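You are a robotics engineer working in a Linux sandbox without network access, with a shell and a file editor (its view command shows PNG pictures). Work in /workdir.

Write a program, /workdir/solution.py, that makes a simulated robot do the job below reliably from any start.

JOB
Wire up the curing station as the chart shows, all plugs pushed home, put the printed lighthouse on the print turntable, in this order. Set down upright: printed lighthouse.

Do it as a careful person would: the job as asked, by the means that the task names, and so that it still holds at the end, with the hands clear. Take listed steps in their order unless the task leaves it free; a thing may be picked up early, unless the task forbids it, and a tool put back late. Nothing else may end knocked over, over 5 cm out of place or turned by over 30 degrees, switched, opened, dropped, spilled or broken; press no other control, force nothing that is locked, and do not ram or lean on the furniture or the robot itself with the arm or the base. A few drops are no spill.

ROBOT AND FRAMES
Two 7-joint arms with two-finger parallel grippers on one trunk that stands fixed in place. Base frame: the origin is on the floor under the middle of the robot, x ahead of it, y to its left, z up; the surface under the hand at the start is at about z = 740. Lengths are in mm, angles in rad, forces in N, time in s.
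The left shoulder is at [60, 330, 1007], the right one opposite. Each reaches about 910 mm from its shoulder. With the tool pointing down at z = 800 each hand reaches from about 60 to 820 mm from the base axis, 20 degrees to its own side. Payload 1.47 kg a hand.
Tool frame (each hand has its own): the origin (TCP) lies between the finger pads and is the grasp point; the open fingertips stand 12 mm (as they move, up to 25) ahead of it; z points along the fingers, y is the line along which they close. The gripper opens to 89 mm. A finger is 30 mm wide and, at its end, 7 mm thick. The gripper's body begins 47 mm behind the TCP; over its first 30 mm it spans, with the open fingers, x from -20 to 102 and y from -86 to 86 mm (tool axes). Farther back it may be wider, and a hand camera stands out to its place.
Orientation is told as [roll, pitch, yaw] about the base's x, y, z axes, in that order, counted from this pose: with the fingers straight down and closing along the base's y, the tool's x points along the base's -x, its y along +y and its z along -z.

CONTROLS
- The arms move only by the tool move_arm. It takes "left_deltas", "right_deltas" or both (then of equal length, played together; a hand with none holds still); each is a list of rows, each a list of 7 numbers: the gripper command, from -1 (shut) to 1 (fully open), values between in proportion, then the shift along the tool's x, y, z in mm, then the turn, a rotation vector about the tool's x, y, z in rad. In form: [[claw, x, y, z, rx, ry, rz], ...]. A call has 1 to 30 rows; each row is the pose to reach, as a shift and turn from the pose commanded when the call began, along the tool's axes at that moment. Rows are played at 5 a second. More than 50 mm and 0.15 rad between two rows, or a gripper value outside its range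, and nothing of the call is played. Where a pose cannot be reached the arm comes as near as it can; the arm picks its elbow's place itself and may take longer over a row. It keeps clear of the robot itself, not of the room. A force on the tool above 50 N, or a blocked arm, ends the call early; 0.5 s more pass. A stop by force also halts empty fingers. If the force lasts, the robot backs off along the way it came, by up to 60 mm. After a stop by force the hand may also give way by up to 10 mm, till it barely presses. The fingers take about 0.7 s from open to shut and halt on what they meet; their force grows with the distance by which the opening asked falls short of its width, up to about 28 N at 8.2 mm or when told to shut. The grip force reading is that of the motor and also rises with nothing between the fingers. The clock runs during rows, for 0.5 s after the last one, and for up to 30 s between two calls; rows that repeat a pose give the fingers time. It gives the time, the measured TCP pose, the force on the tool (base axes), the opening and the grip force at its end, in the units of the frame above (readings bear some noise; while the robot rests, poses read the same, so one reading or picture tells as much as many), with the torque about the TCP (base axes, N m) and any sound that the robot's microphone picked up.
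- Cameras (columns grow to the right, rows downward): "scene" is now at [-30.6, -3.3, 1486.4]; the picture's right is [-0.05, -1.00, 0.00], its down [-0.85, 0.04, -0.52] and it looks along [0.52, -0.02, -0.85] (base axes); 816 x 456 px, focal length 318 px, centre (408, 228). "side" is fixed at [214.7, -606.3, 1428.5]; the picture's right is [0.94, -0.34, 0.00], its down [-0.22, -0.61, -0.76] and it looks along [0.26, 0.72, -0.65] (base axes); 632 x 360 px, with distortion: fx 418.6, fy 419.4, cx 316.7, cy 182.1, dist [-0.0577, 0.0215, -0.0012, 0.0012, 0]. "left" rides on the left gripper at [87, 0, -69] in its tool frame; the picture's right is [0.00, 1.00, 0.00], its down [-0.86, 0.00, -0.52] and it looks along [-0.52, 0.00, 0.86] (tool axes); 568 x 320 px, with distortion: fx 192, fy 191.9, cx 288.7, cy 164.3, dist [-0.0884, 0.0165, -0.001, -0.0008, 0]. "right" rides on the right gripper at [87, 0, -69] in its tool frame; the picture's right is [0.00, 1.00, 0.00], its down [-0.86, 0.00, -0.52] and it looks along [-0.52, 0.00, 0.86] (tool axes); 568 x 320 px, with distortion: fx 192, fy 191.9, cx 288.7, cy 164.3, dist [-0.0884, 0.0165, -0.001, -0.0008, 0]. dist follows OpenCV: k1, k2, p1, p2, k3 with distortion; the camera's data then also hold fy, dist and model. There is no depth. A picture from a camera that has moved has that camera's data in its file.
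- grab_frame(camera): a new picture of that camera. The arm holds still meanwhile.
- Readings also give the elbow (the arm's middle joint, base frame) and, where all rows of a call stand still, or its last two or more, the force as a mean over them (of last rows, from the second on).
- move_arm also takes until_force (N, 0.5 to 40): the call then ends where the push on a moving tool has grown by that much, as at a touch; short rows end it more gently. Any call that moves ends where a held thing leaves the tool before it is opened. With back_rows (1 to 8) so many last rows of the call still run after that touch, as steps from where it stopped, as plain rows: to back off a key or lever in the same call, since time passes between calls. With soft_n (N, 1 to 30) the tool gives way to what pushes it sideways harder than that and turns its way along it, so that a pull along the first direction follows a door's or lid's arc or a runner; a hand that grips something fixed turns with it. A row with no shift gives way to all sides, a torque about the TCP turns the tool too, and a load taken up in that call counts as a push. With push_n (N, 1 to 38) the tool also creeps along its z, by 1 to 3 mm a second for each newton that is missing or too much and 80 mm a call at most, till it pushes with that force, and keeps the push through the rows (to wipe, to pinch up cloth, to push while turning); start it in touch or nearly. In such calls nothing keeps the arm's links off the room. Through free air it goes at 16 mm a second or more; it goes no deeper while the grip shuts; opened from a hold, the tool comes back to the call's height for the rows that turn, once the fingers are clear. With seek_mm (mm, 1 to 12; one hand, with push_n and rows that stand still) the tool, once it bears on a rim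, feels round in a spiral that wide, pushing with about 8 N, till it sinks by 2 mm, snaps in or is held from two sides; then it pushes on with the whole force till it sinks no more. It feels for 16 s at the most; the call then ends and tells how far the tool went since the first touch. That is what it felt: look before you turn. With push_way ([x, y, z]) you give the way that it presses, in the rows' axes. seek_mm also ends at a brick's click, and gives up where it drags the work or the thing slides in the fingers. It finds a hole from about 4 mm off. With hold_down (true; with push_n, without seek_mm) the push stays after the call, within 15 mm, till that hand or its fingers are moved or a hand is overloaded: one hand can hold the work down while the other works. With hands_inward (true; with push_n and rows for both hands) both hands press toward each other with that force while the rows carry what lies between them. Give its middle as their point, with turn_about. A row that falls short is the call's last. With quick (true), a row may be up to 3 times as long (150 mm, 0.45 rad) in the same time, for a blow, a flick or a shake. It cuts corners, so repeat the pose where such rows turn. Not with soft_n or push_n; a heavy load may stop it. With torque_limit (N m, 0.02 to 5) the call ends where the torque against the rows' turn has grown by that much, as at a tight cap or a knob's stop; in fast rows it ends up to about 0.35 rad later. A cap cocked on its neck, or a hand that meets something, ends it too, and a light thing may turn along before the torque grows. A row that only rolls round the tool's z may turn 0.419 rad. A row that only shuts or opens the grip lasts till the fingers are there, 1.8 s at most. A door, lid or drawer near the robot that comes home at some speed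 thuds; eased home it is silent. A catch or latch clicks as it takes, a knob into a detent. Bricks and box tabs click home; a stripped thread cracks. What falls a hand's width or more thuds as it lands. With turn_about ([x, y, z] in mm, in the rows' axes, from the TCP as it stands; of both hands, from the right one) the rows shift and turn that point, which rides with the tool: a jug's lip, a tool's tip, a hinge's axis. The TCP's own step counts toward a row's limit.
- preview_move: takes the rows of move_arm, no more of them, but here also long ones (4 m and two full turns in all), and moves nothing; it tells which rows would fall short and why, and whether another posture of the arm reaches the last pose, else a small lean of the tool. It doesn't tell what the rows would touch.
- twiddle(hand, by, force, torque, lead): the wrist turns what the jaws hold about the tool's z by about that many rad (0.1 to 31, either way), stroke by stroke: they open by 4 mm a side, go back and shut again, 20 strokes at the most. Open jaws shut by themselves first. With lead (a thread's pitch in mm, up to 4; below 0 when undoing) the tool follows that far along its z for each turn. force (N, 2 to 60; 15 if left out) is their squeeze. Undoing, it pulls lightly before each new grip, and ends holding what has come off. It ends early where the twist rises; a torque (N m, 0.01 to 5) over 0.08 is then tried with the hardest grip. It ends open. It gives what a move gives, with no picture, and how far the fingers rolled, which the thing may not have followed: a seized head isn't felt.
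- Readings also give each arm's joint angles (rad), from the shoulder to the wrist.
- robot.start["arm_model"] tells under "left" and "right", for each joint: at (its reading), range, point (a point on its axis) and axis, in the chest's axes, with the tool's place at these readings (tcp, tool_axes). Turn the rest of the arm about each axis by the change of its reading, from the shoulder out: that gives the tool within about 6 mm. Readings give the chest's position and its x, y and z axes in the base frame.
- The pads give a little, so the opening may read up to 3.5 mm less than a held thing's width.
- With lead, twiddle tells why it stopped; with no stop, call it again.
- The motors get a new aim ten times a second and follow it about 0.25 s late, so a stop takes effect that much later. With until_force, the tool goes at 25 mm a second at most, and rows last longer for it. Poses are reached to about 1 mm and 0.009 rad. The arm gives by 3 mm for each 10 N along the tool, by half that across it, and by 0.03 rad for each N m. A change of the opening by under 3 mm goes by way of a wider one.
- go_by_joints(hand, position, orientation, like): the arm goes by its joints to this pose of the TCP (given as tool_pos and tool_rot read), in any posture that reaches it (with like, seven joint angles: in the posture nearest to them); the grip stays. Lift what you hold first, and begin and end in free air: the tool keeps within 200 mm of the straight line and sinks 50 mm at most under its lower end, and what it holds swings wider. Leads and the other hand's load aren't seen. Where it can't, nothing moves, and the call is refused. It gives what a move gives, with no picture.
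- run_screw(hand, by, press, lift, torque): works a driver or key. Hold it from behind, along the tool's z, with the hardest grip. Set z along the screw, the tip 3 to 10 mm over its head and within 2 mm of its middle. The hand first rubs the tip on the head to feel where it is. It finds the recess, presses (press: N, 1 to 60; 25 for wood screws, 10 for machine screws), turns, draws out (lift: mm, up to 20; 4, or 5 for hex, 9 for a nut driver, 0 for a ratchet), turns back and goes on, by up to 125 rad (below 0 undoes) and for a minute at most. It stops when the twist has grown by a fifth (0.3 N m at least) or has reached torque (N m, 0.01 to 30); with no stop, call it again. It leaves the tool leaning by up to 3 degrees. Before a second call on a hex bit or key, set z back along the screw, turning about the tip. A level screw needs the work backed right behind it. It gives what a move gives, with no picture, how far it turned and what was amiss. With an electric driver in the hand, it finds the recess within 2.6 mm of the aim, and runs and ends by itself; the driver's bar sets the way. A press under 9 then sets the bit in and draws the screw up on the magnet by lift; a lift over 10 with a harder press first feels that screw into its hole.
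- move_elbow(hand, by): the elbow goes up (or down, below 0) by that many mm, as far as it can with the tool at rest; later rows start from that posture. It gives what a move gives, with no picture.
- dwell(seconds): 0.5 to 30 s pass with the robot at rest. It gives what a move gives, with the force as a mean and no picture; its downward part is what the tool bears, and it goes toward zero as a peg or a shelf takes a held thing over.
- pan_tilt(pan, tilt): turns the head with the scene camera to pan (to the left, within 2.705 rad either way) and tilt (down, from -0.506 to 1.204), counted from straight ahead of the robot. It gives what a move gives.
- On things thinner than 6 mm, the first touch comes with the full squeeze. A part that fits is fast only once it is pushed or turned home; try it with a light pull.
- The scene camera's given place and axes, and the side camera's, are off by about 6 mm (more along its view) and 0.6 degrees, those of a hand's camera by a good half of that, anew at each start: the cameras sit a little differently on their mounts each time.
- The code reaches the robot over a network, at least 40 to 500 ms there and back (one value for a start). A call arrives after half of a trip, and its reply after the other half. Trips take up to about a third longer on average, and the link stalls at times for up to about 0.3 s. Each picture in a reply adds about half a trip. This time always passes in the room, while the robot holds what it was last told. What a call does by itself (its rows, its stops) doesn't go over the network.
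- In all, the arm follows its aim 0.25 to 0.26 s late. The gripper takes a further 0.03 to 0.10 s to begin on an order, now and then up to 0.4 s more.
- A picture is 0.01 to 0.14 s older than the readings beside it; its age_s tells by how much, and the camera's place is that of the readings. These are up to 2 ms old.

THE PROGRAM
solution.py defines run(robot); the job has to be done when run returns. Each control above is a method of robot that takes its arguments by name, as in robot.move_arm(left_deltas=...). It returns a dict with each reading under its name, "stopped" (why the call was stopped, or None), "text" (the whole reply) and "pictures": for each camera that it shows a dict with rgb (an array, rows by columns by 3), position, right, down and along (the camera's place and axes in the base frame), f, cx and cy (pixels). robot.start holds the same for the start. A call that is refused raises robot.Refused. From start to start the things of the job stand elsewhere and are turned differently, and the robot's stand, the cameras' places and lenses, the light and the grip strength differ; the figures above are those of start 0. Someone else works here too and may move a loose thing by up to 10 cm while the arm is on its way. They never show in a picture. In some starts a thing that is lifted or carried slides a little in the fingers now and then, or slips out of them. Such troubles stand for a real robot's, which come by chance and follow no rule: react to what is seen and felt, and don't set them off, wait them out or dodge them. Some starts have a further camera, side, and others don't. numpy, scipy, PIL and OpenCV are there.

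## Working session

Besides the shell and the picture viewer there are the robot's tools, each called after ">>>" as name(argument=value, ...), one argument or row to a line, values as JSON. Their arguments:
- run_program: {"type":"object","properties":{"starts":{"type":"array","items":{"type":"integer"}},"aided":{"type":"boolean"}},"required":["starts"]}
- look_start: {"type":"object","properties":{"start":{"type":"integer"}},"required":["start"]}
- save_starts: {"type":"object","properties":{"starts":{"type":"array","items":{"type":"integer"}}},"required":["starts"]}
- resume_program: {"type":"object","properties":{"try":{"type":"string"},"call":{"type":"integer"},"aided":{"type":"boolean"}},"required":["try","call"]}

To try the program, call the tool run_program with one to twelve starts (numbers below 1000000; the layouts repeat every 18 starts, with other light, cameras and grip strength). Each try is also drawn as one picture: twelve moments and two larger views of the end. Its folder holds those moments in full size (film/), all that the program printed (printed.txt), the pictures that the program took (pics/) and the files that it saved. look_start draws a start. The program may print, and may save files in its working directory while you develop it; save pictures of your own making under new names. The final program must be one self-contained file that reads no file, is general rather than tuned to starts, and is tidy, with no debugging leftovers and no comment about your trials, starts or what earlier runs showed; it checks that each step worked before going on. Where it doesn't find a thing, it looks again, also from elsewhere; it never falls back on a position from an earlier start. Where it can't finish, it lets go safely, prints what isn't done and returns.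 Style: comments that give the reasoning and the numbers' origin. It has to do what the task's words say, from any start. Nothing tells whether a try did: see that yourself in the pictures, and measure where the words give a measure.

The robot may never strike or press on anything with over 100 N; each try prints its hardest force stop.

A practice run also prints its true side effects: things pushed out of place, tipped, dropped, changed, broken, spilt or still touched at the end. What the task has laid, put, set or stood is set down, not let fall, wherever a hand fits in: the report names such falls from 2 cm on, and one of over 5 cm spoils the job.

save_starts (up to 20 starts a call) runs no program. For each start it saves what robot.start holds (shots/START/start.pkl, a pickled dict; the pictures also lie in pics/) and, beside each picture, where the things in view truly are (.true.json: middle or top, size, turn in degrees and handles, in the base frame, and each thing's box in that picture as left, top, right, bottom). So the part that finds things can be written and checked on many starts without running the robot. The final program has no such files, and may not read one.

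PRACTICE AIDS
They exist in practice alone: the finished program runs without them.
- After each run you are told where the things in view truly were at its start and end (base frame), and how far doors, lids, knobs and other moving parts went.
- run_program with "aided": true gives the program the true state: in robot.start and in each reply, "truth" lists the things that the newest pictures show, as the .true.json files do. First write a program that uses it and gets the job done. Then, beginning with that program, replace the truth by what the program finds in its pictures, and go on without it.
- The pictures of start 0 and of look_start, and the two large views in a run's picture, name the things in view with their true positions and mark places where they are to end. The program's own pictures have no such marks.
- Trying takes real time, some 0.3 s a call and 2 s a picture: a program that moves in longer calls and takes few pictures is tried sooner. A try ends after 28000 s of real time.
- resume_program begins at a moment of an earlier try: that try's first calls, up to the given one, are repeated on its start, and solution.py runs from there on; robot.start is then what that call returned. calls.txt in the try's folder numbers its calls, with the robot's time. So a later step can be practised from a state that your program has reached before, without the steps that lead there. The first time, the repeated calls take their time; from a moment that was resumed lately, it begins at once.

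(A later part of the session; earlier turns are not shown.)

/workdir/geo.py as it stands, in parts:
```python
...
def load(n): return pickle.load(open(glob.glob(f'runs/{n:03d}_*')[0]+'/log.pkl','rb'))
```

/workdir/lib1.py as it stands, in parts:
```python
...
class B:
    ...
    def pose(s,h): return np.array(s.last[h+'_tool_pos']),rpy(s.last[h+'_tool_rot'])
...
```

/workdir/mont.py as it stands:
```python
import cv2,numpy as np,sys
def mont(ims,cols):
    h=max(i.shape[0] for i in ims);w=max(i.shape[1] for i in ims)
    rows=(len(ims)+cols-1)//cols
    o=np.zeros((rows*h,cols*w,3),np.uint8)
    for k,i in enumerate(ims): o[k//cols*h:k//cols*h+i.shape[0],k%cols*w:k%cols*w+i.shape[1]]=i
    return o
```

```bash
cd /workdir; mkdir -p src; cat > src/a_head.py <<'E'
"""Wire the curing station as its chart shows, then stand the lighthouse on the turntable."""
import cv2
import numpy as np
from scipy import ndimage
from scipy.optimize import least_squares
from scipy.spatial.transform import Rotation

# ---------------------------------------------------------------- the bench and its things (mm)
BENCH_Z = 740.0
# The station's boxes are screwed down in one row.  Its frame has the origin under the middle of
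# the timer's front face, x into the boxes and y along the row.  Sizes were measured by
# triangulation with the hand cameras.
SOCKET_Z = 776.0
PORT_Y = (69.0, 23.0, -23.0, -69.0)             # timer ports 1 to 4
DEVICE_Y = (290.0, 170.0, -170.0, -290.0)       # the devices' sockets
SOCKET_Y = PORT_Y + DEVICE_Y
RING_RADIUS, HOLE_RADIUS = 11.0, 3.4

# Hue (degrees), chroma (against the white-balanced bench) and allowed hue error of each colour.
# Red and yellow get a narrow gate because the wood of the bench's edge lies between them.
COLOURS = {'red': (2, 0.68, 14), 'yellow': (48, 0.82, 11), 'green': (132, 0.35, 30),
           'blue': (-138, 0.55, 20), 'purple': (-95, 0.30, 17)}
LEADS = ('red', 'yellow', 'green', 'blue')
HANDS = ('left', 'right')
SIDE = {'left': 1.0, 'right': -1.0}
TOOL_DOWN = np.diag([-1.0, 1.0, -1.0])          # tool axes at roll = pitch = yaw = 0
UP = np.array([0.0, 0.0, 1.0])


class Trouble(Exception):
    """A step did not work out; the caller looks again and tries anew."""


def turned(rotvec):
    return Rotation.from_rotvec(rotvec).as_matrix()


def rotvec_of(matrix):
    return Rotation.from_matrix(matrix).as_rotvec()


def euler(roll, pitch, yaw):
    return Rotation.from_euler('xyz', [roll, pitch, yaw]).as_matrix()


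def tool_axes(yaw, lean):
    """Fingers down, turned by yaw, their tips leaning away from the hand camera by lean."""
    return euler(0.0, -lean, yaw) @ TOOL_DOWN


def heading(yaw):
    return np.array([np.cos(yaw), np.sin(yaw), 0.0])


def wrap(angle):
    return (angle + np.pi) % (2 * np.pi) - np.pi


def norm(vector):
    return float(np.linalg.norm(vector))


E
cat > src/b_view.py <<'E'
# ---------------------------------------------------------------- pictures
class View:
    """One picture with its camera; mount (shift, rotation vector) corrects the given pose."""

    def __init__(self, picture, mount=np.zeros(6)):
        self.rgb = picture['rgb']
        u, _, v = np.linalg.svd(np.array([picture['right'], picture['down'], picture['along']]).T)
        self.given = np.array(picture['position'], float), u @ v
        self.focal = np.array([picture['f'], picture.get('fy', picture['f'])], float)
        self.centre = np.array([picture['cx'], picture['cy']], float)
        self.dist = np.array(picture.get('dist', np.zeros(5)), float)
        self._maps = {}
        self.remount(mount)

    def remount(self, mount):
        place, axes = self.given
        self.place, self.axes = place + axes @ mount[:3], axes @ turned(mount[3:])

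    def project(self, points):
        """Pixels of base-frame points; those behind or far beside the camera fall off the picture."""
        local = (np.asarray(points) - self.place) @ self.axes
        depth = np.maximum(local[..., 2], 1e-3)
        x, y = np.clip(local[..., 0] / depth, -3, 3), np.clip(local[..., 1] / depth, -3, 3)
        k1, k2, p1, p2, k3 = self.dist
        r2 = x * x + y * y
        gain = 1 + r2 * (k1 + r2 * (k2 + r2 * k3))
        bent = np.stack([x * gain + 2 * p1 * x * y + p2 * (r2 + 2 * x * x),
                         y * gain + 2 * p2 * x * y + p1 * (r2 + 2 * y * y)], -1)
        return bent * self.focal + self.centre

    def on_level(self, pixel, z):
        """Where the pixel's ray meets the height z."""
        matrix = np.array([[self.focal[0], 0, self.centre[0]], [0, self.focal[1], self.centre[1]], [0, 0, 1]])
        flat = cv2.undistortPointsIter(np.array(pixel, float).reshape(1, 1, 2), matrix, self.dist,
                                       None, None, (cv2.TERM_CRITERIA_COUNT, 30, 0)).ravel()
        ray = self.axes @ np.append(flat, 1.0)
        return self.place + ray * (z - self.place[2]) / ray[2]

    def at_pixels(self, image, pixels, outside=0.0, how=cv2.INTER_LINEAR):
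        flat = pixels.reshape(-1, pixels.shape[-2], 2).astype(np.float32)
        values = cv2.remap(image, flat, None, how, borderMode=cv2.BORDER_CONSTANT, borderValue=(outside,) * 3)
        return values.reshape(pixels.shape[:-1] + image.shape[2:])

    def at_points(self, image, points, outside=0.0, how=cv2.INTER_LINEAR):
        return self.at_pixels(image, self.project(points), outside, how)

    @property
    def balanced(self):
        """The picture scaled so that its grey parts (bench, boxes, wall) are about (1, 1, 1)."""
        if 'balanced' not in self._maps:
            rgb = self.rgb.astype(np.float32)
            pixels = rgb[::3, ::3].reshape(-1, 3)
            pixels = pixels[pixels.max(1) > 0.5 * np.percentile(pixels.max(1), 80)]
            white = np.median(pixels, 0)
            for spread in (0.2, 0.08):
                scaled = pixels / white
                white = np.median(pixels[np.ptp(scaled, axis=1) < spread * scaled.max(1)], 0)
            self._maps['balanced'] = rgb / white
        return self._maps['balanced']

    def _chroma(self):
        if 'chroma' not in self._maps:
            r, g, b = np.moveaxis(self.balanced, -1, 0)
            self._maps['chroma'] = (r - (g + b) / 2) + 1j * (0.866 * (g - b))
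        return self._maps['chroma']

    def colour(self, name):
        """How much of each pixel has this colour: about 1 on a lit plug, 0 on grey and black."""
        if name not in self._maps:
            hue, full, gate = COLOURS[name]
            along = self._chroma() * np.exp(-1j * np.radians(hue))
            # Faint pixels have a noisy hue, so the gate has a little room of its own there.
            excess = np.abs(along.imag) - np.tan(np.radians(gate)) * along.real - 0.02
            share = np.maximum(along.real, 0) / full * np.clip(1 - excess / 0.04, 0, 1)
            self._maps[name] = share.astype(np.float32)
        return self._maps[name]


def grid(origin, row_axis, rows, column_axis, columns):
    """Points origin + row * row_axis + column * column_axis, as an array of rows by columns."""
    return (np.asarray(origin, float) + np.asarray(rows)[:, None, None] * np.asarray(row_axis)
            + np.asarray(columns)[None, :, None] * np.asarray(column_axis))


def peak_of(scores):
    """Row, column (to a fraction of a cell) and height of the highest score."""
    row, column = np.unravel_index(np.argmax(scores), scores.shape)
    place = [float(row), float(column)]
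    for axis, (index, line) in enumerate(((row, scores[:, column]), (column, scores[row]))):
        if 0 < index < len(line) - 1:
            before, here, after = line[index - 1:index + 2]
            place[axis] += 0.5 * (before - after) / min(before - 2 * here + after, -1e-9)
    return place[0], place[1], float(scores[row, column])


E
cat > src/c_station.py <<'E'
# ---------------------------------------------------------------- the station and its chart
class Station:
    """Where the row of boxes stands."""

    def __init__(self, x, y, yaw, z=SOCKET_Z):
        self.origin, self.yaw, self.z = np.array([x, y, 0.0]), yaw, z
        self.inward, self.along = heading(yaw), heading(yaw + np.pi / 2)

    def point(self, x, y, z):
        return self.origin + x * self.inward + y * self.along + z * UP

    def local(self, points):
        offset = np.asarray(points) - self.origin
        return np.stack([offset @ self.inward, offset @ self.along, offset[..., 2]], -1)

    def socket(self, y):
        return self.point(0.0, y, self.z)


def find_station(view):
    """The station, roughly, from its four coloured socket rings in a scene picture."""
    step = 3.0
    xs, ys = np.arange(350.0, 900.0, step), np.arange(-750.0, 750.0, step)
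    points = grid([0, 0, SOCKET_Z], [1, 0, 0], xs, [0, 1, 0], ys)
    spots = []
    for name in LEADS:
        top = view.at_points(view.colour(name), points)
        spots.append(cv2.GaussianBlur(top, None, 1.5) - 2 * cv2.GaussianBlur(top, None, 7.0))
    spots = ndimage.maximum_filter(np.array(spots), (1, 3, 3))
    best = (0.0, None)
    for yaw in np.radians(np.arange(-12.0, 12.5, 0.5)):
        slots = np.array([np.roll(spots, (round(y * np.sin(yaw) / step), round(-y * np.cos(yaw) / step)), (1, 2))
                          for y in DEVICE_Y]).clip(0, 0.6)
        # Each slot holds a ring and each colour fills a slot; the weakest of them counts most.
        both = np.concatenate([slots.max(0), slots.max(1)])
        row, column, score = peak_of(cv2.GaussianBlur(both.min(0) + 0.2 * both.mean(0), None, 1.0))
        if score > best[0]:
            best = (score, Station(xs[0] + step * row, ys[0] + step * column, yaw))
    if best[0] < 0.2:
        raise Trouble('the station is not in sight')
    return best[1]


def read_chart(view, station):
    """The leads' colours in the order of the chart's rows, which is that of ports 1 to 4."""
    step = 2.0
    # The chart leans behind the boxes; on an upright plane near it each lead is a long level bar.
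    heights = np.arange(1050.0, 730.0, -step)
    points = grid(station.point(150.0, 0.0, 0.0), UP, heights, station.along, np.arange(-330.0, 330.0, step))
    rows = {}
    for name in LEADS:
        drawn = ndimage.maximum_filter(view.at_points(view.colour(name), points), (5, 1))
        bar = ndimage.percentile_filter(drawn, 10, (1, 45))
        row, _, strength = peak_of(cv2.GaussianBlur(bar, None, 2.0))
        if strength < 0.2:
            raise Trouble(f'the chart\'s {name} row is not in sight')
        rows[name] = row * step
    if np.diff(sorted(rows.values())).min() < 20.0:
        raise Trouble('the chart\'s rows cannot be told apart')
    return sorted(LEADS, key=rows.get)


def ring_match(view, station, ys, reach):
    """Likeness to a socket (dark hole, mid-tone ring, white face) over the plane of the fronts."""
    step, half = 0.5, 29
    radius = np.hypot(*np.mgrid[-half:half + 1, -half:half + 1]) * step
    pattern = np.clip(radius - HOLE_RADIUS + 0.5, 0, 1) + np.clip(radius - RING_RADIUS + 0.5, 0, 1)
    margin = reach + half * step
    rows, columns = np.arange(-margin, margin + step, step), np.arange(ys[0] - margin, ys[1] + margin + step, step)
    front = view.at_points(view.balanced.min(2), grid(station.socket(0.0), UP, rows, station.along, columns),
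                           how=cv2.INTER_CUBIC)
    scores = cv2.matchTemplate(front, pattern.astype(np.float32), cv2.TM_CCOEFF_NORMED)
    return scores, rows[half:-half], columns[half:-half]


def shift_station(view, station):
    """The rough station moved so that its eight sockets fall on the rings in a hand's picture."""
    best = (0.0, None)
    for depth in np.arange(-36.0, 37.0, 6.0):
        trial = Station(*station.point(depth, 0.0, 0.0)[:2], station.yaw)
        scores, _, columns = ring_match(view, trial, (min(SOCKET_Y) - 36, max(SOCKET_Y) + 36), 12.0)
        line = ndimage.maximum_filter1d(np.maximum(scores.max(0) - 0.6, 0), 9)
        shifts = np.arange(-36.0, 37.0)
        total = ndimage.gaussian_filter1d(sum(np.interp(shifts + y, columns, line) for y in SOCKET_Y), 2)
        if total.max() > best[0]:
            best = (total.max(), Station(*trial.point(0.0, shifts[total.argmax()], 0.0)[:2], station.yaw))
    if best[0] < 1.0:
        raise Trouble('the sockets are not in sight')
    return best[1]


def ring_pixels(view, station):
    """The pixel of each socket that shows clear in the picture, by its place along the row."""
    found = {}
    for y in SOCKET_Y:
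        scores, rows, columns = ring_match(view, station, (y, y), 14.0)
        row, column, score = peak_of(scores)
        if score > 0.88:
            found[y] = view.project(station.socket(np.interp(column, range(len(columns)), columns))
                                    + UP * np.interp(row, range(len(rows)), rows))
    return found


def calibrate(views, station):
    """Station and hand camera mounts that agree with all sightings of the sockets.

    The cameras' given poses are some mm off.  Views with the hand turned and leaned differently
    tell that error from the station's place.  Returns the station, the mounts and the rms in px.
    """
    sightings = [(hand, view, ring_pixels(view, station)) for hand in views for view in views[hand]]
    sightings = [s for s in sightings if s[2]]
    if any(sum(len(s[2]) for s in sightings if s[0] == hand) < 12 for hand in views):
        raise Trouble('too few sockets were seen')
    spread = np.array([4.0] * 3 + [0.007] * 3)      # the stated mounting error, mm and rad

    def unpack(x):
        return Station(*x[:4]), {hand: x[4 + 6 * i:10 + 6 * i] * spread for i, hand in enumerate(views)}

    def misses(x):
        trial, mounts = unpack(x)
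        parts = []
        for hand, view, found in sightings:
            view.remount(mounts[hand])
            parts.append((view.project([trial.socket(y) for y in found]) - list(found.values())).ravel())
        return np.concatenate(parts + [0.15 * x[4:]])

    start = np.concatenate([station.origin[:2], [station.yaw, station.z], np.zeros(6 * len(views))])
    fit = least_squares(misses, start, x_scale='jac', loss='soft_l1', f_scale=0.3)
    return *unpack(fit.x), float(np.sqrt(np.mean(misses(fit.x) ** 2)))


def ring_colours(views, station):
    """Which device socket belongs to each lead: its ring has the lead's colour."""
    angles = np.linspace(0, 2 * np.pi, 16, endpoint=False)[:, None]
    ring = 7.5 * (np.cos(angles) * UP + np.sin(angles) * station.along)
    points = np.array([station.socket(y) + ring for y in DEVICE_Y])
    devices = {}
    for name in LEADS:
        shares = np.max([np.median(v.at_points(v.colour(name), points), 1) for v in views], 0)
        if shares.max() < 0.4:
            raise Trouble(f'no device has a {name} socket')
        devices[name] = DEVICE_Y[int(shares.argmax())]
    return devices


E
cat > dev.py <<'E'
import glob,pickle,json,time
exec(''.join(open(f).read() for f in sorted(glob.glob('/workdir/src/*.py'))))
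np.set_printoptions(suppress=True,precision=2,linewidth=170)
from mont import mont
def ld(n): return pickle.load(open(sorted(glob.glob(f'/workdir/runs/{n}'))[-1]+'/log.pkl','rb'))
E
cat > t.py <<'E'
from dev import *
for s in range(18):
    st=pickle.load(open(f'shots/{s}/start.pkl','rb'))
    tt=[t for f in glob.glob(f'shots/{s}/pics/*.true.json') for t in json.load(open(f))['things'] if t['name']=='print turntable'][0]['top']
    v=View(st['pictures']['scene']); t0=time.time()
    try:
        S=find_station(v); print(s,S.origin[:2]-[tt[0]-42,tt[1]+170],round(np.degrees(S.yaw),1),round(time.time()-t0,1),end=' '); print(read_chart(v,S))
    except Trouble as e: print(s,e)
for n in('005_start0','005_start7'):
    L=ld(n); v=View(L[0]['pic']); S=find_station(v); print(S.origin,S.yaw,read_chart(v,S))
    V={h:[View(e['pic']) for e in L if e['tag']=='cal' and e['cam']==h] for h in HANDS}
    for hs in(['left'],['right'],HANDS):
        for h in hs:
            for v in V[h]: v.remount(np.zeros(6))
        t0=time.time()
        S1=shift_station(V[hs[0]][0],S); print(S1.origin,[[len(ring_pixels(v,S1)) for v in V[h]] for h in hs])
        S2,m,r=calibrate({h:V[h] for h in hs},S1); print(hs,S2.origin,S2.z,S2.yaw,{h:np.r_[m[h][:3],np.degrees(m[h][3:])] for h in m},r,time.time()-t0)
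    print(ring_colours(V['left']+V['right'],S2))
E
python3 t.py
```

```text
0 [-0.27 -4.11] -0.5 0.7 ['red', 'green', 'blue', 'yellow']
1 [-13.   -14.55] 0.0 0.5 ['red', 'green', 'blue', 'yellow']
2 [18.99  8.65] -0.5 0.5 ['red', 'green', 'blue', 'yellow']
3 [-6.45 12.79] 0.0 0.5 ['red', 'green', 'blue', 'yellow']
4 [-3.18 -2.86] -0.5 0.5 ['red', 'green', 'blue', 'yellow']
5 [1.12 1.17] -0.5 0.5 ['red', 'green', 'blue', 'yellow']
6 [-2.84 -3.29] 0.0 0.5 ['red', 'green', 'blue', 'yellow']
7 [ 1.69 13.82] 0.5 0.5 ['red', 'green', 'blue', 'yellow']
8 [12.25  1.84] 0.0 0.6 ['red', 'green', 'blue', 'yellow']
9 [ 4.83 -5.96] 0.0 0.7 ['red', 'green', 'blue', 'yellow']
10 the station is not in sight
11 [ 6.16 10.1 ] 0.0 0.6 ['red', 'green', 'blue', 'yellow']
12 [6.69 7.84] 0.0 0.6 ['red', 'green', 'blue', 'yellow']
13 [-9.55 -0.36] 0.0 0.7 13 the chart's red row is not in sight
14 [ 1.83 13.26] 1.0 0.6 ['red', 'green', 'blue', 'yellow']
15 [-8.29  2.36] -0.5 0.5 15 the chart's blue row is not in sight
16 the station is not in sight
17 [-4.83 -3.99] 0.0 0.6 ['red', 'green', 'blue', 'yellow']
[582.08  10.9    0.  ] -0.008726646259971648 ['red', 'green', 'blue', 'yellow']
[582.08   9.9    0.  ] [[7, 5, 6, 5]]
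['left'] [582.62  16.55   0.  ] 775.1316368175713 0.0016885937638284516 {'left': array([ 4.76,  3.76, -0.31, -0.12,  0.06, -0.34])} 0.11408085612196957 1.943180799484253
[582.08   9.9    0.  ] [[7, 5, 6, 6]]
['right'] [583.88  15.21   0.  ] 775.2361787011039 0.00016930331334253618 {'right': array([ 2.4 ,  3.07,  6.35, -0.13,  0.5 ,  0.1 ])} 0.14156178827725407 1.935229778289795
[582.08   9.9    0.  ] [[7, 5, 6, 5], [7, 5, 6, 6]]
('left', 'right') [583.04  16.48   0.  ] 774.7419515259328 0.0022953915099266447 {'left': array([ 4.53,  3.87,  0.13, -0.09,  0.1 , -0.36]), 'right': array([ 3.15,  1.68,  6.41, -0.28,  0.61,  0.  ])} 0.15211247448088214 3.2151684761047363
{'red': 290.0, 'yellow': -290.0, 'green': -170.0, 'blue': 170.0}
[535.36 -20.81   0.  ] 0.008726646259971648 ['red', 'green', 'blue', 'yellow']
[529.47 -32.86   0.  ] [[7, 5, 6, 5]]
['left'] [532.55 -33.48   0.  ] 775.1279511322778 0.00126592272321148 {'left': array([-0.84, -3.73,  1.47, -0.4 ,  0.13,  0.01])} 0.1417140366373469 1.728318452835083
[535.52 -38.81   0.  ] [[7, 5, 6, 5]]
['right'] [533.78 -35.04   0.  ] 775.2175104578373 -0.00018361353395536547 {'right': array([ 1.83,  3.74, -3.07, -0.27,  0.17,  0.14])} 0.11680635190209424 1.719590425491333
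[529.47 -32.86   0.  ] [[7, 5, 6, 5], [6, 5, 6, 5]]
('left', 'right') [532.86 -33.88   0.  ] 774.4864492237439 0.0016473113675570929 {'left': array([-1.36, -4.01,  2.06, -0.41,  0.15,  0.01]), 'right': array([ 2.63,  2.29, -2.98, -0.39,  0.25,  0.07])} 0.16432822901272046 3.0413358211517334
{'red': 290.0, 'yellow': -290.0, 'green': -170.0, 'blue': 170.0}
```

```bash
cd /workdir; ls; ls runs; cat src/a_head.py src/b_view.py src/c_station.py
```

```text
ba0.py
ba1.py
dev.py
geo.py
lib0.py
lib1.py
mont.py
obs.pkl
pics
runs
sh.py
shots
solution.py
src
start0
t.py
top.py
tr.py
v
002_start0
003_start0
004_start0
005_start0
005_start7
"""Wire the curing station as its chart shows, then stand the lighthouse on the turntable."""
import cv2
import numpy as np
from scipy import ndimage
from scipy.optimize import least_squares
from scipy.spatial.transform import Rotation

# ---------------------------------------------------------------- the bench and its things (mm)
BENCH_Z = 740.0
# The station's boxes are screwed down in one row.  Its frame has the origin under the middle of
# the timer's front face, x into the boxes and y along the row.  Sizes were measured by
# triangulation with the hand cameras.
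SOCKET_Z = 776.0
PORT_Y = (69.0, 23.0, -23.0, -69.0)             # timer ports 1 to 4
DEVICE_Y = (290.0, 170.0, -170.0, -290.0)       # the devices' sockets
SOCKET_Y = PORT_Y + DEVICE_Y
RING_RADIUS, HOLE_RADIUS = 11.0, 3.4

# Hue (degrees), chroma (against the white-balanced bench) and allowed hue error of each colour.
# Red and yellow get a narrow gate because the wood of the bench's edge lies between them.
COLOURS = {'red': (2, 0.68, 14), 'yellow': (48, 0.82, 11), 'green': (132, 0.35, 30),
           'blue': (-138, 0.55, 20), 'purple': (-95, 0.30, 17)}
LEADS = ('red', 'yellow', 'green', 'blue')
HANDS = ('left', 'right')
SIDE = {'left': 1.0, 'right': -1.0}
TOOL_DOWN = np.diag([-1.0, 1.0, -1.0])          # tool axes at roll = pitch = yaw = 0
UP = np.array([0.0, 0.0, 1.0])


class Trouble(Exception):
    """A step did not work out; the caller looks again and tries anew."""


def turned(rotvec):
    return Rotation.from_rotvec(rotvec).as_matrix()


def rotvec_of(matrix):
    return Rotation.from_matrix(matrix).as_rotvec()


def euler(roll, pitch, yaw):
    return Rotation.from_euler('xyz', [roll, pitch, yaw]).as_matrix()


def tool_axes(yaw, lean):
    """Fingers down, turned by yaw, their tips leaning away from the hand camera by lean."""
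    return euler(0.0, -lean, yaw) @ TOOL_DOWN


def heading(yaw):
    return np.array([np.cos(yaw), np.sin(yaw), 0.0])


def wrap(angle):
    return (angle + np.pi) % (2 * np.pi) - np.pi


def norm(vector):
    return float(np.linalg.norm(vector))


# ---------------------------------------------------------------- pictures
class View:
    """One picture with its camera; mount (shift, rotation vector) corrects the given pose."""

    def __init__(self, picture, mount=np.zeros(6)):
        self.rgb = picture['rgb']
        u, _, v = np.linalg.svd(np.array([picture['right'], picture['down'], picture['along']]).T)
        self.given = np.array(picture['position'], float), u @ v
        self.focal = np.array([picture['f'], picture.get('fy', picture['f'])], float)
        self.centre = np.array([picture['cx'], picture['cy']], float)
        self.dist = np.array(picture.get('dist', np.zeros(5)), float)
        self._maps = {}
        self.remount(mount)

    def remount(self, mount):
        place, axes = self.given
        self.place, self.axes = place + axes @ mount[:3], axes @ turned(mount[3:])

    def project(self, points):
        """Pixels of base-frame points; those behind or far beside the camera fall off the picture."""
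        local = (np.asarray(points) - self.place) @ self.axes
        depth = np.maximum(local[..., 2], 1e-3)
        x, y = np.clip(local[..., 0] / depth, -3, 3), np.clip(local[..., 1] / depth, -3, 3)
        k1, k2, p1, p2, k3 = self.dist
        r2 = x * x + y * y
        gain = 1 + r2 * (k1 + r2 * (k2 + r2 * k3))
        bent = np.stack([x * gain + 2 * p1 * x * y + p2 * (r2 + 2 * x * x),
                         y * gain + 2 * p2 * x * y + p1 * (r2 + 2 * y * y)], -1)
        return bent * self.focal + self.centre

    def on_level(self, pixel, z):
        """Where the pixel's ray meets the height z."""
        matrix = np.array([[self.focal[0], 0, self.centre[0]], [0, self.focal[1], self.centre[1]], [0, 0, 1]])
        flat = cv2.undistortPointsIter(np.array(pixel, float).reshape(1, 1, 2), matrix, self.dist,
                                       None, None, (cv2.TERM_CRITERIA_COUNT, 30, 0)).ravel()
        ray = self.axes @ np.append(flat, 1.0)
        return self.place + ray * (z - self.place[2]) / ray[2]

    def at_pixels(self, image, pixels, outside=0.0, how=cv2.INTER_LINEAR):
        flat = pixels.reshape(-1, pixels.shape[-2], 2).astype(np.float32)
        values = cv2.remap(image, flat, None, how, borderMode=cv2.BORDER_CONSTANT, borderValue=(outside,) * 3)
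        return values.reshape(pixels.shape[:-1] + image.shape[2:])

    def at_points(self, image, points, outside=0.0, how=cv2.INTER_LINEAR):
        return self.at_pixels(image, self.project(points), outside, how)

    @property
    def balanced(self):
        """The picture scaled so that its grey parts (bench, boxes, wall) are about (1, 1, 1)."""
        if 'balanced' not in self._maps:
            rgb = self.rgb.astype(np.float32)
            pixels = rgb[::3, ::3].reshape(-1, 3)
            pixels = pixels[pixels.max(1) > 0.5 * np.percentile(pixels.max(1), 80)]
            white = np.median(pixels, 0)
            for spread in (0.2, 0.08):
                scaled = pixels / white
                white = np.median(pixels[np.ptp(scaled, axis=1) < spread * scaled.max(1)], 0)
            self._maps['balanced'] = rgb / white
        return self._maps['balanced']

    def _chroma(self):
        if 'chroma' not in self._maps:
            r, g, b = np.moveaxis(self.balanced, -1, 0)
            self._maps['chroma'] = (r - (g + b) / 2) + 1j * (0.866 * (g - b))
        return self._maps['chroma']

    def colour(self, name):
        """How much of each pixel has this colour: about 1 on a lit plug, 0 on grey and black."""
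        if name not in self._maps:
            hue, full, gate = COLOURS[name]
            along = self._chroma() * np.exp(-1j * np.radians(hue))
            # Faint pixels have a noisy hue, so the gate has a little room of its own there.
            excess = np.abs(along.imag) - np.tan(np.radians(gate)) * along.real - 0.02
            share = np.maximum(along.real, 0) / full * np.clip(1 - excess / 0.04, 0, 1)
            self._maps[name] = share.astype(np.float32)
        return self._maps[name]


def grid(origin, row_axis, rows, column_axis, columns):
    """Points origin + row * row_axis + column * column_axis, as an array of rows by columns."""
    return (np.asarray(origin, float) + np.asarray(rows)[:, None, None] * np.asarray(row_axis)
            + np.asarray(columns)[None, :, None] * np.asarray(column_axis))


def peak_of(scores):
    """Row, column (to a fraction of a cell) and height of the highest score."""
    row, column = np.unravel_index(np.argmax(scores), scores.shape)
    place = [float(row), float(column)]
    for axis, (index, line) in enumerate(((row, scores[:, column]), (column, scores[row]))):
        if 0 < index < len(line) - 1:
            before, here, after = line[index - 1:index + 2]
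            place[axis] += 0.5 * (before - after) / min(before - 2 * here + after, -1e-9)
    return place[0], place[1], float(scores[row, column])


# ---------------------------------------------------------------- the station and its chart
class Station:
    """Where the row of boxes stands."""

    def __init__(self, x, y, yaw, z=SOCKET_Z):
        self.origin, self.yaw, self.z = np.array([x, y, 0.0]), yaw, z
        self.inward, self.along = heading(yaw), heading(yaw + np.pi / 2)

    def point(self, x, y, z):
        return self.origin + x * self.inward + y * self.along + z * UP

    def local(self, points):
        offset = np.asarray(points) - self.origin
        return np.stack([offset @ self.inward, offset @ self.along, offset[..., 2]], -1)

    def socket(self, y):
        return self.point(0.0, y, self.z)


def find_station(view):
    """The station, roughly, from its four coloured socket rings in a scene picture."""
    step = 3.0
    xs, ys = np.arange(350.0, 900.0, step), np.arange(-750.0, 750.0, step)
    points = grid([0, 0, SOCKET_Z], [1, 0, 0], xs, [0, 1, 0], ys)
    spots = []
    for name in LEADS:
        top = view.at_points(view.colour(name), points)
        spots.append(cv2.GaussianBlur(top, None, 1.5) - 2 * cv2.GaussianBlur(top, None, 7.0))
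    spots = ndimage.maximum_filter(np.array(spots), (1, 3, 3))
    best = (0.0, None)
    for yaw in np.radians(np.arange(-12.0, 12.5, 0.5)):
        slots = np.array([np.roll(spots, (round(y * np.sin(yaw) / step), round(-y * np.cos(yaw) / step)), (1, 2))
                          for y in DEVICE_Y]).clip(0, 0.6)
        # Each slot holds a ring and each colour fills a slot; the weakest of them counts most.
        both = np.concatenate([slots.max(0), slots.max(1)])
        row, column, score = peak_of(cv2.GaussianBlur(both.min(0) + 0.2 * both.mean(0), None, 1.0))
        if score > best[0]:
            best = (score, Station(xs[0] + step * row, ys[0] + step * column, yaw))
    if best[0] < 0.2:
        raise Trouble('the station is not in sight')
    return best[1]


def read_chart(view, station):
    """The leads' colours in the order of the chart's rows, which is that of ports 1 to 4."""
    step = 2.0
    # The chart leans behind the boxes; on an upright plane near it each lead is a long level bar.
    heights = np.arange(1050.0, 730.0, -step)
    points = grid(station.point(150.0, 0.0, 0.0), UP, heights, station.along, np.arange(-330.0, 330.0, step))
    rows = {}
    for name in LEADS:
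        drawn = ndimage.maximum_filter(view.at_points(view.colour(name), points), (5, 1))
        bar = ndimage.percentile_filter(drawn, 10, (1, 45))
        row, _, strength = peak_of(cv2.GaussianBlur(bar, None, 2.0))
        if strength < 0.2:
            raise Trouble(f'the chart\'s {name} row is not in sight')
        rows[name] = row * step
    if np.diff(sorted(rows.values())).min() < 20.0:
        raise Trouble('the chart\'s rows cannot be told apart')
    return sorted(LEADS, key=rows.get)


def ring_match(view, station, ys, reach):
    """Likeness to a socket (dark hole, mid-tone ring, white face) over the plane of the fronts."""
    step, half = 0.5, 29
    radius = np.hypot(*np.mgrid[-half:half + 1, -half:half + 1]) * step
    pattern = np.clip(radius - HOLE_RADIUS + 0.5, 0, 1) + np.clip(radius - RING_RADIUS + 0.5, 0, 1)
    margin = reach + half * step
    rows, columns = np.arange(-margin, margin + step, step), np.arange(ys[0] - margin, ys[1] + margin + step, step)
    front = view.at_points(view.balanced.min(2), grid(station.socket(0.0), UP, rows, station.along, columns),
                           how=cv2.INTER_CUBIC)
    scores = cv2.matchTemplate(front, pattern.astype(np.float32), cv2.TM_CCOEFF_NORMED)
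    return scores, rows[half:-half], columns[half:-half]


def shift_station(view, station):
    """The rough station moved so that its eight sockets fall on the rings in a hand's picture."""
    best = (0.0, None)
    for depth in np.arange(-36.0, 37.0, 6.0):
        trial = Station(*station.point(depth, 0.0, 0.0)[:2], station.yaw)
        scores, _, columns = ring_match(view, trial, (min(SOCKET_Y) - 36, max(SOCKET_Y) + 36), 12.0)
        line = ndimage.maximum_filter1d(np.maximum(scores.max(0) - 0.6, 0), 9)
        shifts = np.arange(-36.0, 37.0)
        total = ndimage.gaussian_filter1d(sum(np.interp(shifts + y, columns, line) for y in SOCKET_Y), 2)
        if total.max() > best[0]:
            best = (total.max(), Station(*trial.point(0.0, shifts[total.argmax()], 0.0)[:2], station.yaw))
    if best[0] < 1.0:
        raise Trouble('the sockets are not in sight')
    return best[1]


def ring_pixels(view, station):
    """The pixel of each socket that shows clear in the picture, by its place along the row."""
    found = {}
    for y in SOCKET_Y:
        scores, rows, columns = ring_match(view, station, (y, y), 14.0)
        row, column, score = peak_of(scores)
        if score > 0.88:
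            found[y] = view.project(station.socket(np.interp(column, range(len(columns)), columns))
                                    + UP * np.interp(row, range(len(rows)), rows))
    return found


def calibrate(views, station):
    """Station and hand camera mounts that agree with all sightings of the sockets.

    The cameras' given poses are some mm off.  Views with the hand turned and leaned differently
    tell that error from the station's place.  Returns the station, the mounts and the rms in px.
    """
    sightings = [(hand, view, ring_pixels(view, station)) for hand in views for view in views[hand]]
    sightings = [s for s in sightings if s[2]]
    if any(sum(len(s[2]) for s in sightings if s[0] == hand) < 12 for hand in views):
        raise Trouble('too few sockets were seen')
    spread = np.array([4.0] * 3 + [0.007] * 3)      # the stated mounting error, mm and rad

    def unpack(x):
        return Station(*x[:4]), {hand: x[4 + 6 * i:10 + 6 * i] * spread for i, hand in enumerate(views)}

    def misses(x):
        trial, mounts = unpack(x)
        parts = []
        for hand, view, found in sightings:
            view.remount(mounts[hand])
            parts.append((view.project([trial.socket(y) for y in found]) - list(found.values())).ravel())
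        return np.concatenate(parts + [0.15 * x[4:]])

    start = np.concatenate([station.origin[:2], [station.yaw, station.z], np.zeros(6 * len(views))])
    fit = least_squares(misses, start, x_scale='jac', loss='soft_l1', f_scale=0.3)
    return *unpack(fit.x), float(np.sqrt(np.mean(misses(fit.x) ** 2)))


def ring_colours(views, station):
    """Which device socket belongs to each lead: its ring has the lead's colour."""
    angles = np.linspace(0, 2 * np.pi, 16, endpoint=False)[:, None]
    ring = 7.5 * (np.cos(angles) * UP + np.sin(angles) * station.along)
    points = np.array([station.socket(y) + ring for y in DEVICE_Y])
    devices = {}
    for name in LEADS:
        shares = np.max([np.median(v.at_points(v.colour(name), points), 1) for v in views], 0)
        if shares.max() < 0.4:
            raise Trouble(f'no device has a {name} socket')
        devices[name] = DEVICE_Y[int(shares.argmax())]
    return devices
```

```bash
cd /workdir; cat lib1.py; cat dev.py; cat sh.py; cat solution.py | tail -120; cat tr.py
```

```text
import numpy as np, time, pickle
from scipy.spatial.transform import Rotation as Rot
R0=np.diag([-1.,1.,-1.])
def rpy(r): return Rot.from_euler('xyz',r).as_matrix()@R0
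def ori(yaw,tilt): return rpy([0,-tilt,yaw])
class B:
    def __init__(s,robot):
        s.r=robot; s.last=robot.start; s.claw={'left':1.,'right':1.}; s.log=[]; s.truth=robot.start.get('truth')
    def pose(s,h): return np.array(s.last[h+'_tool_pos']),rpy(s.last[h+'_tool_rot'])
    def rows(s,h,way,step=45,rstep=.14):
        p0,Ra=s.pose(h); rows=[]; pa,Rb=p0,Ra
        for p,R in way:
            p=np.array(p,float); w=Rot.from_matrix(Rb.T@R).as_rotvec()
            n=int(max(1,np.ceil(np.linalg.norm(p-pa)/step),np.ceil(np.linalg.norm(w)/rstep)))
            for k in range(1,n+1):
                rows.append([s.claw[h],*map(float,Ra.T@(pa+(p-pa)*k/n-p0)),*map(float,Rot.from_matrix(Ra.T@Rb@Rot.from_rotvec(w*k/n).as_matrix()).as_rotvec())])
            pa,Rb=p,R
        return rows
    def go(s,h,p=None,R=None,claw=None,step=45,hold=0,via=(),**kw):
        if R is None: R=s.pose(h)[1]
        if p is None: p=s.pose(h)[0]
        if claw is not None: s.claw[h]=claw
        rows=s.rows(h,list(via)+[(p,R)],step); rows+= [rows[-1]]*hold
        s.last=s.r.move_arm(**{h+'_deltas':rows},**kw)
        s.show(h,p)
        return s.last
    def show(s,h,p=None,t=0):
        L=s.last
        print(h[0],'to',None if p is None else np.round(p,1),'->',L[h+'_tool_pos'],L[h+'_tool_rot'],'F',L.get(h+'_mean force',L[h+'_wrist_force']),'gap',L[h+'_finger_gap'],L['stopped'] or '','t',L['clock'],
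          {k:v for k,v in L.items() if not k.startswith(('left_','right_','chest','head','text','truth','pictures','clock','stopped','left joints','right joints','stops'))} or '')
    def pic(s,c,tag=''):
        r=s.r.grab_frame(camera=c); p=r['pictures'][c]; s.truth=r.get('truth')
        s.log.append(dict(cam=c,pic=p,read={k:v for k,v in s.last.items() if k not in('pictures','truth')},truth=r.get('truth'),tag=tag))
        pickle.dump(s.log,open('log.pkl','wb')); print('pic',len(s.log)-1,c,tag)
        return p
    def things(s,name):
        t=s.truth
        if isinstance(t,dict): t=t.get('things',t)
        return [x for x in t if x['name']==name]
import glob,pickle,json,time
exec(''.join(open(f).read() for f in sorted(glob.glob('/workdir/src/*.py'))))
np.set_printoptions(suppress=True,precision=2,linewidth=170)
from mont import mont
def ld(n): return pickle.load(open(sorted(glob.glob(f'/workdir/runs/{n}'))[-1]+'/log.pkl','rb'))
import sys,glob,pickle
from mont import *
def last(): return sorted(glob.glob('runs/*'))[-1]
if __name__=='__main__':
    d=sys.argv[1]; d=last() if d=='l' else glob.glob(f'runs/{d}_*')[0]
    L=pickle.load(open(d+'/log.pkl','rb'))
    idx=eval(sys.argv[2]); sc=float(sys.argv[3]) if len(sys.argv)>3 else 1.5
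    cols=int(sys.argv[4]) if len(sys.argv)>4 else 2
    crop=eval(sys.argv[5]) if len(sys.argv)>5 else None
    ims=[]
    for i in idx:
        im=L[i]['pic']['rgb'][:,:,::-1]
        if crop: im=im[crop[1]:crop[3],crop[0]:crop[2]]
        if L[i]['cam'] in('left','right'): im=im[::-1,::-1]
        im=cv2.resize(im,None,fx=sc,fy=sc,interpolation=cv2.INTER_CUBIC); cv2.putText(im,str(i),(5,20),0,.7,(255,0,255),2); ims.append(im)
    cv2.imwrite('v/s.png',mont(ims,cols))
import numpy as np, time, pickle
from scipy.spatial.transform import Rotation as Rot
R0=np.diag([-1.,1.,-1.])
def rpy(r): return Rot.from_euler('xyz',r).as_matrix()@R0
def ori(yaw,tilt): return rpy([0,-tilt,yaw])
class B:
    def __init__(s,robot):
        s.r=robot; s.last=robot.start; s.claw={'left':1.,'right':1.}; s.log=[]; s.truth=robot.start.get('truth')
    def pose(s,h): return np.array(s.last[h+'_tool_pos']),rpy(s.last[h+'_tool_rot'])
    def rows(s,h,way,step=45,rstep=.14):
        p0,Ra=s.pose(h); rows=[]; pa,Rb=p0,Ra
        for p,R in way:
            p=np.array(p,float); w=Rot.from_matrix(Rb.T@R).as_rotvec()
            n=int(max(1,np.ceil(np.linalg.norm(p-pa)/step),np.ceil(np.linalg.norm(w)/rstep)))
            for k in range(1,n+1):
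                rows.append([s.claw[h],*map(float,Ra.T@(pa+(p-pa)*k/n-p0)),*map(float,Rot.from_matrix(Ra.T@Rb@Rot.from_rotvec(w*k/n).as_matrix()).as_rotvec())])
            pa,Rb=p,R
        return rows
    def go(s,h,p=None,R=None,claw=None,step=45,hold=0,via=(),**kw):
        if R is None: R=s.pose(h)[1]
        if p is None: p=s.pose(h)[0]
        if claw is not None: s.claw[h]=claw
        rows=s.rows(h,list(via)+[(p,R)],step); rows+= [rows[-1]]*hold
        s.last=s.r.move_arm(**{h+'_deltas':rows},**kw)
        s.show(h,p)
        return s.last
    def show(s,h,p=None,t=0):
        L=s.last
        print(h[0],'to',None if p is None else np.round(p,1),'->',L[h+'_tool_pos'],L[h+'_tool_rot'],'F',L.get(h+'_mean force',L[h+'_wrist_force']),'gap',L[h+'_finger_gap'],L['stopped'] or '','t',L['clock'],
          {k:v for k,v in L.items() if not k.startswith(('left_','right_','chest','head','text','truth','pictures','clock','stopped','left joints','right joints'))} or '')
    def pic(s,c,tag=''):
        r=s.r.grab_frame(camera=c); p=r['pictures'][c]; s.truth=r.get('truth')
        s.log.append(dict(cam=c,pic=p,read={k:v for k,v in s.last.items() if k not in('pictures','truth')},truth=r.get('truth'),tag=tag))
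        pickle.dump(s.log,open('log.pkl','wb')); print('pic',len(s.log)-1,c,tag)
        return p
    def things(s,name):
        t=s.truth
        if isinstance(t,dict): t=t.get('things',t)
        return [x for x in t if x['name']==name]
PARK={'left':[330,400,1050],'right':[330,-400,1050]}
def run(robot):
    b=B(robot); T=.08
    for h in PARK: b.go(h,PARK[h])
    b.pic('scene')
    tt=np.array(b.things('print turntable')[0]['top']); xs=tt[0]-42.5; yc=tt[1]+170
    for h,sg in(('left',1),('right',-1)):
        for dx,dy,z,yaw,tl in[(-150,150,880,-.4,.5),(-70,120,830,.35,.1),(-110,-20,900,-.2,0),(-90,60,830,0,.35)]:
            b.go(h,[xs+dx,yc+sg*dy,z],ori(sg*yaw,tl),claw=-1,hold=1); b.pic(h,'cal')
        b.go(h,PARK[h],ori(0,0),via=[([xs-150,yc+sg*60,950],ori(0,0))],claw=1)
    jobs=[('blue',170,'left',1),('blue',-23,'left',0),('green',-170,'right',-1),('green',23,'right',0),('red',290,'left',1),('red',69,'left',0),('yellow',-290,'right',-1),('yellow',-69,'right',0)]
    for col,dy,h,side in jobs:
        b.pic('scene','find')
        P=[t for t in b.things(col+' plug') if t['centre'][2]<770]
        print(col,[(t['centre'],t['yaw'],t['tilt']) for t in b.things(col+' plug')])
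        if not P: continue
        t=max(P,key=lambda t:side*t['centre'][1])
        c=np.array(t['centre']); yaw=np.radians(t['yaw']+90); a=np.array([np.cos(yaw),np.sin(yaw),0])
        g=c-7*a+[0,0,20.3]
        b.go(h,g+[0,0,60]-20*a,ori(yaw,T),claw=-.3,via=[([g[0]-40,g[1],930],ori(yaw,T))]); b.pic(h,'hover')
        b.go(h,g+[0,0,22],ori(yaw,T),step=20); b.pic(h,'near')
        b.go(h,g,ori(yaw,T),step=8,until_force=6); b.pic(h,'down')
        b.go(h,claw=-1); b.pic(h,'shut')
        q,Q=b.pose(h); off=Q.T@(c-q); off[1]=0
        R=ori(0,T); s=np.array([xs-24-6,yc+dy,775.7])-R@off
        b.go(h,s,R,step=20,via=[(q+[0,0,50],Q),([s[0]-30,s[1],q[2]+50],R),(s-[20,0,0],R)])
        b.go(h,s,R); b.pic(h,'before')
        for k in range(2):
            r=b.go(h,b.pose(h)[0]+[24,0,0],R,step=2,until_force=25)
            if r.get('heard') or r['stopped']: break
        b.pic(h,'in')
        b.go(h,b.pose(h)[0]+[-3,0,0],claw=-.45,hold=2)
        q,Q=b.pose(h)
        b.go(h,PARK[h],ori(0,0),via=[(q+[-10,0,40],Q),(q+[-60,0,140],Q)])
    b.pic('scene','end'); b.pic('side','end')
import json,glob,pickle,numpy as np
for s in range(18):
    T={}
    for f in sorted(glob.glob(f'shots/{s}/pics/*.true.json')):
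        for t in json.load(open(f))['things']:
            key=(t['name'],tuple(t.get('centre',t.get('top'))))
            T[key]=t
    st=pickle.load(open(f'shots/{s}/start.pkl','rb'))
    print('==',s,list(st['pictures']),st['left_tool_pos'],st['left_tool_rot'],st['right_tool_pos'],st['right_tool_rot'],st['head pan, tilt'],st['chest position'],[ (round(p['f']),p['rgb'].shape) for p in st['pictures'].values()])
    for k in sorted(T):
        t=T[k]
        if 'lead' in k[0]: continue
        print('  ',k,t.get('yaw'),t.get('tilt'),t.get('size'))
```

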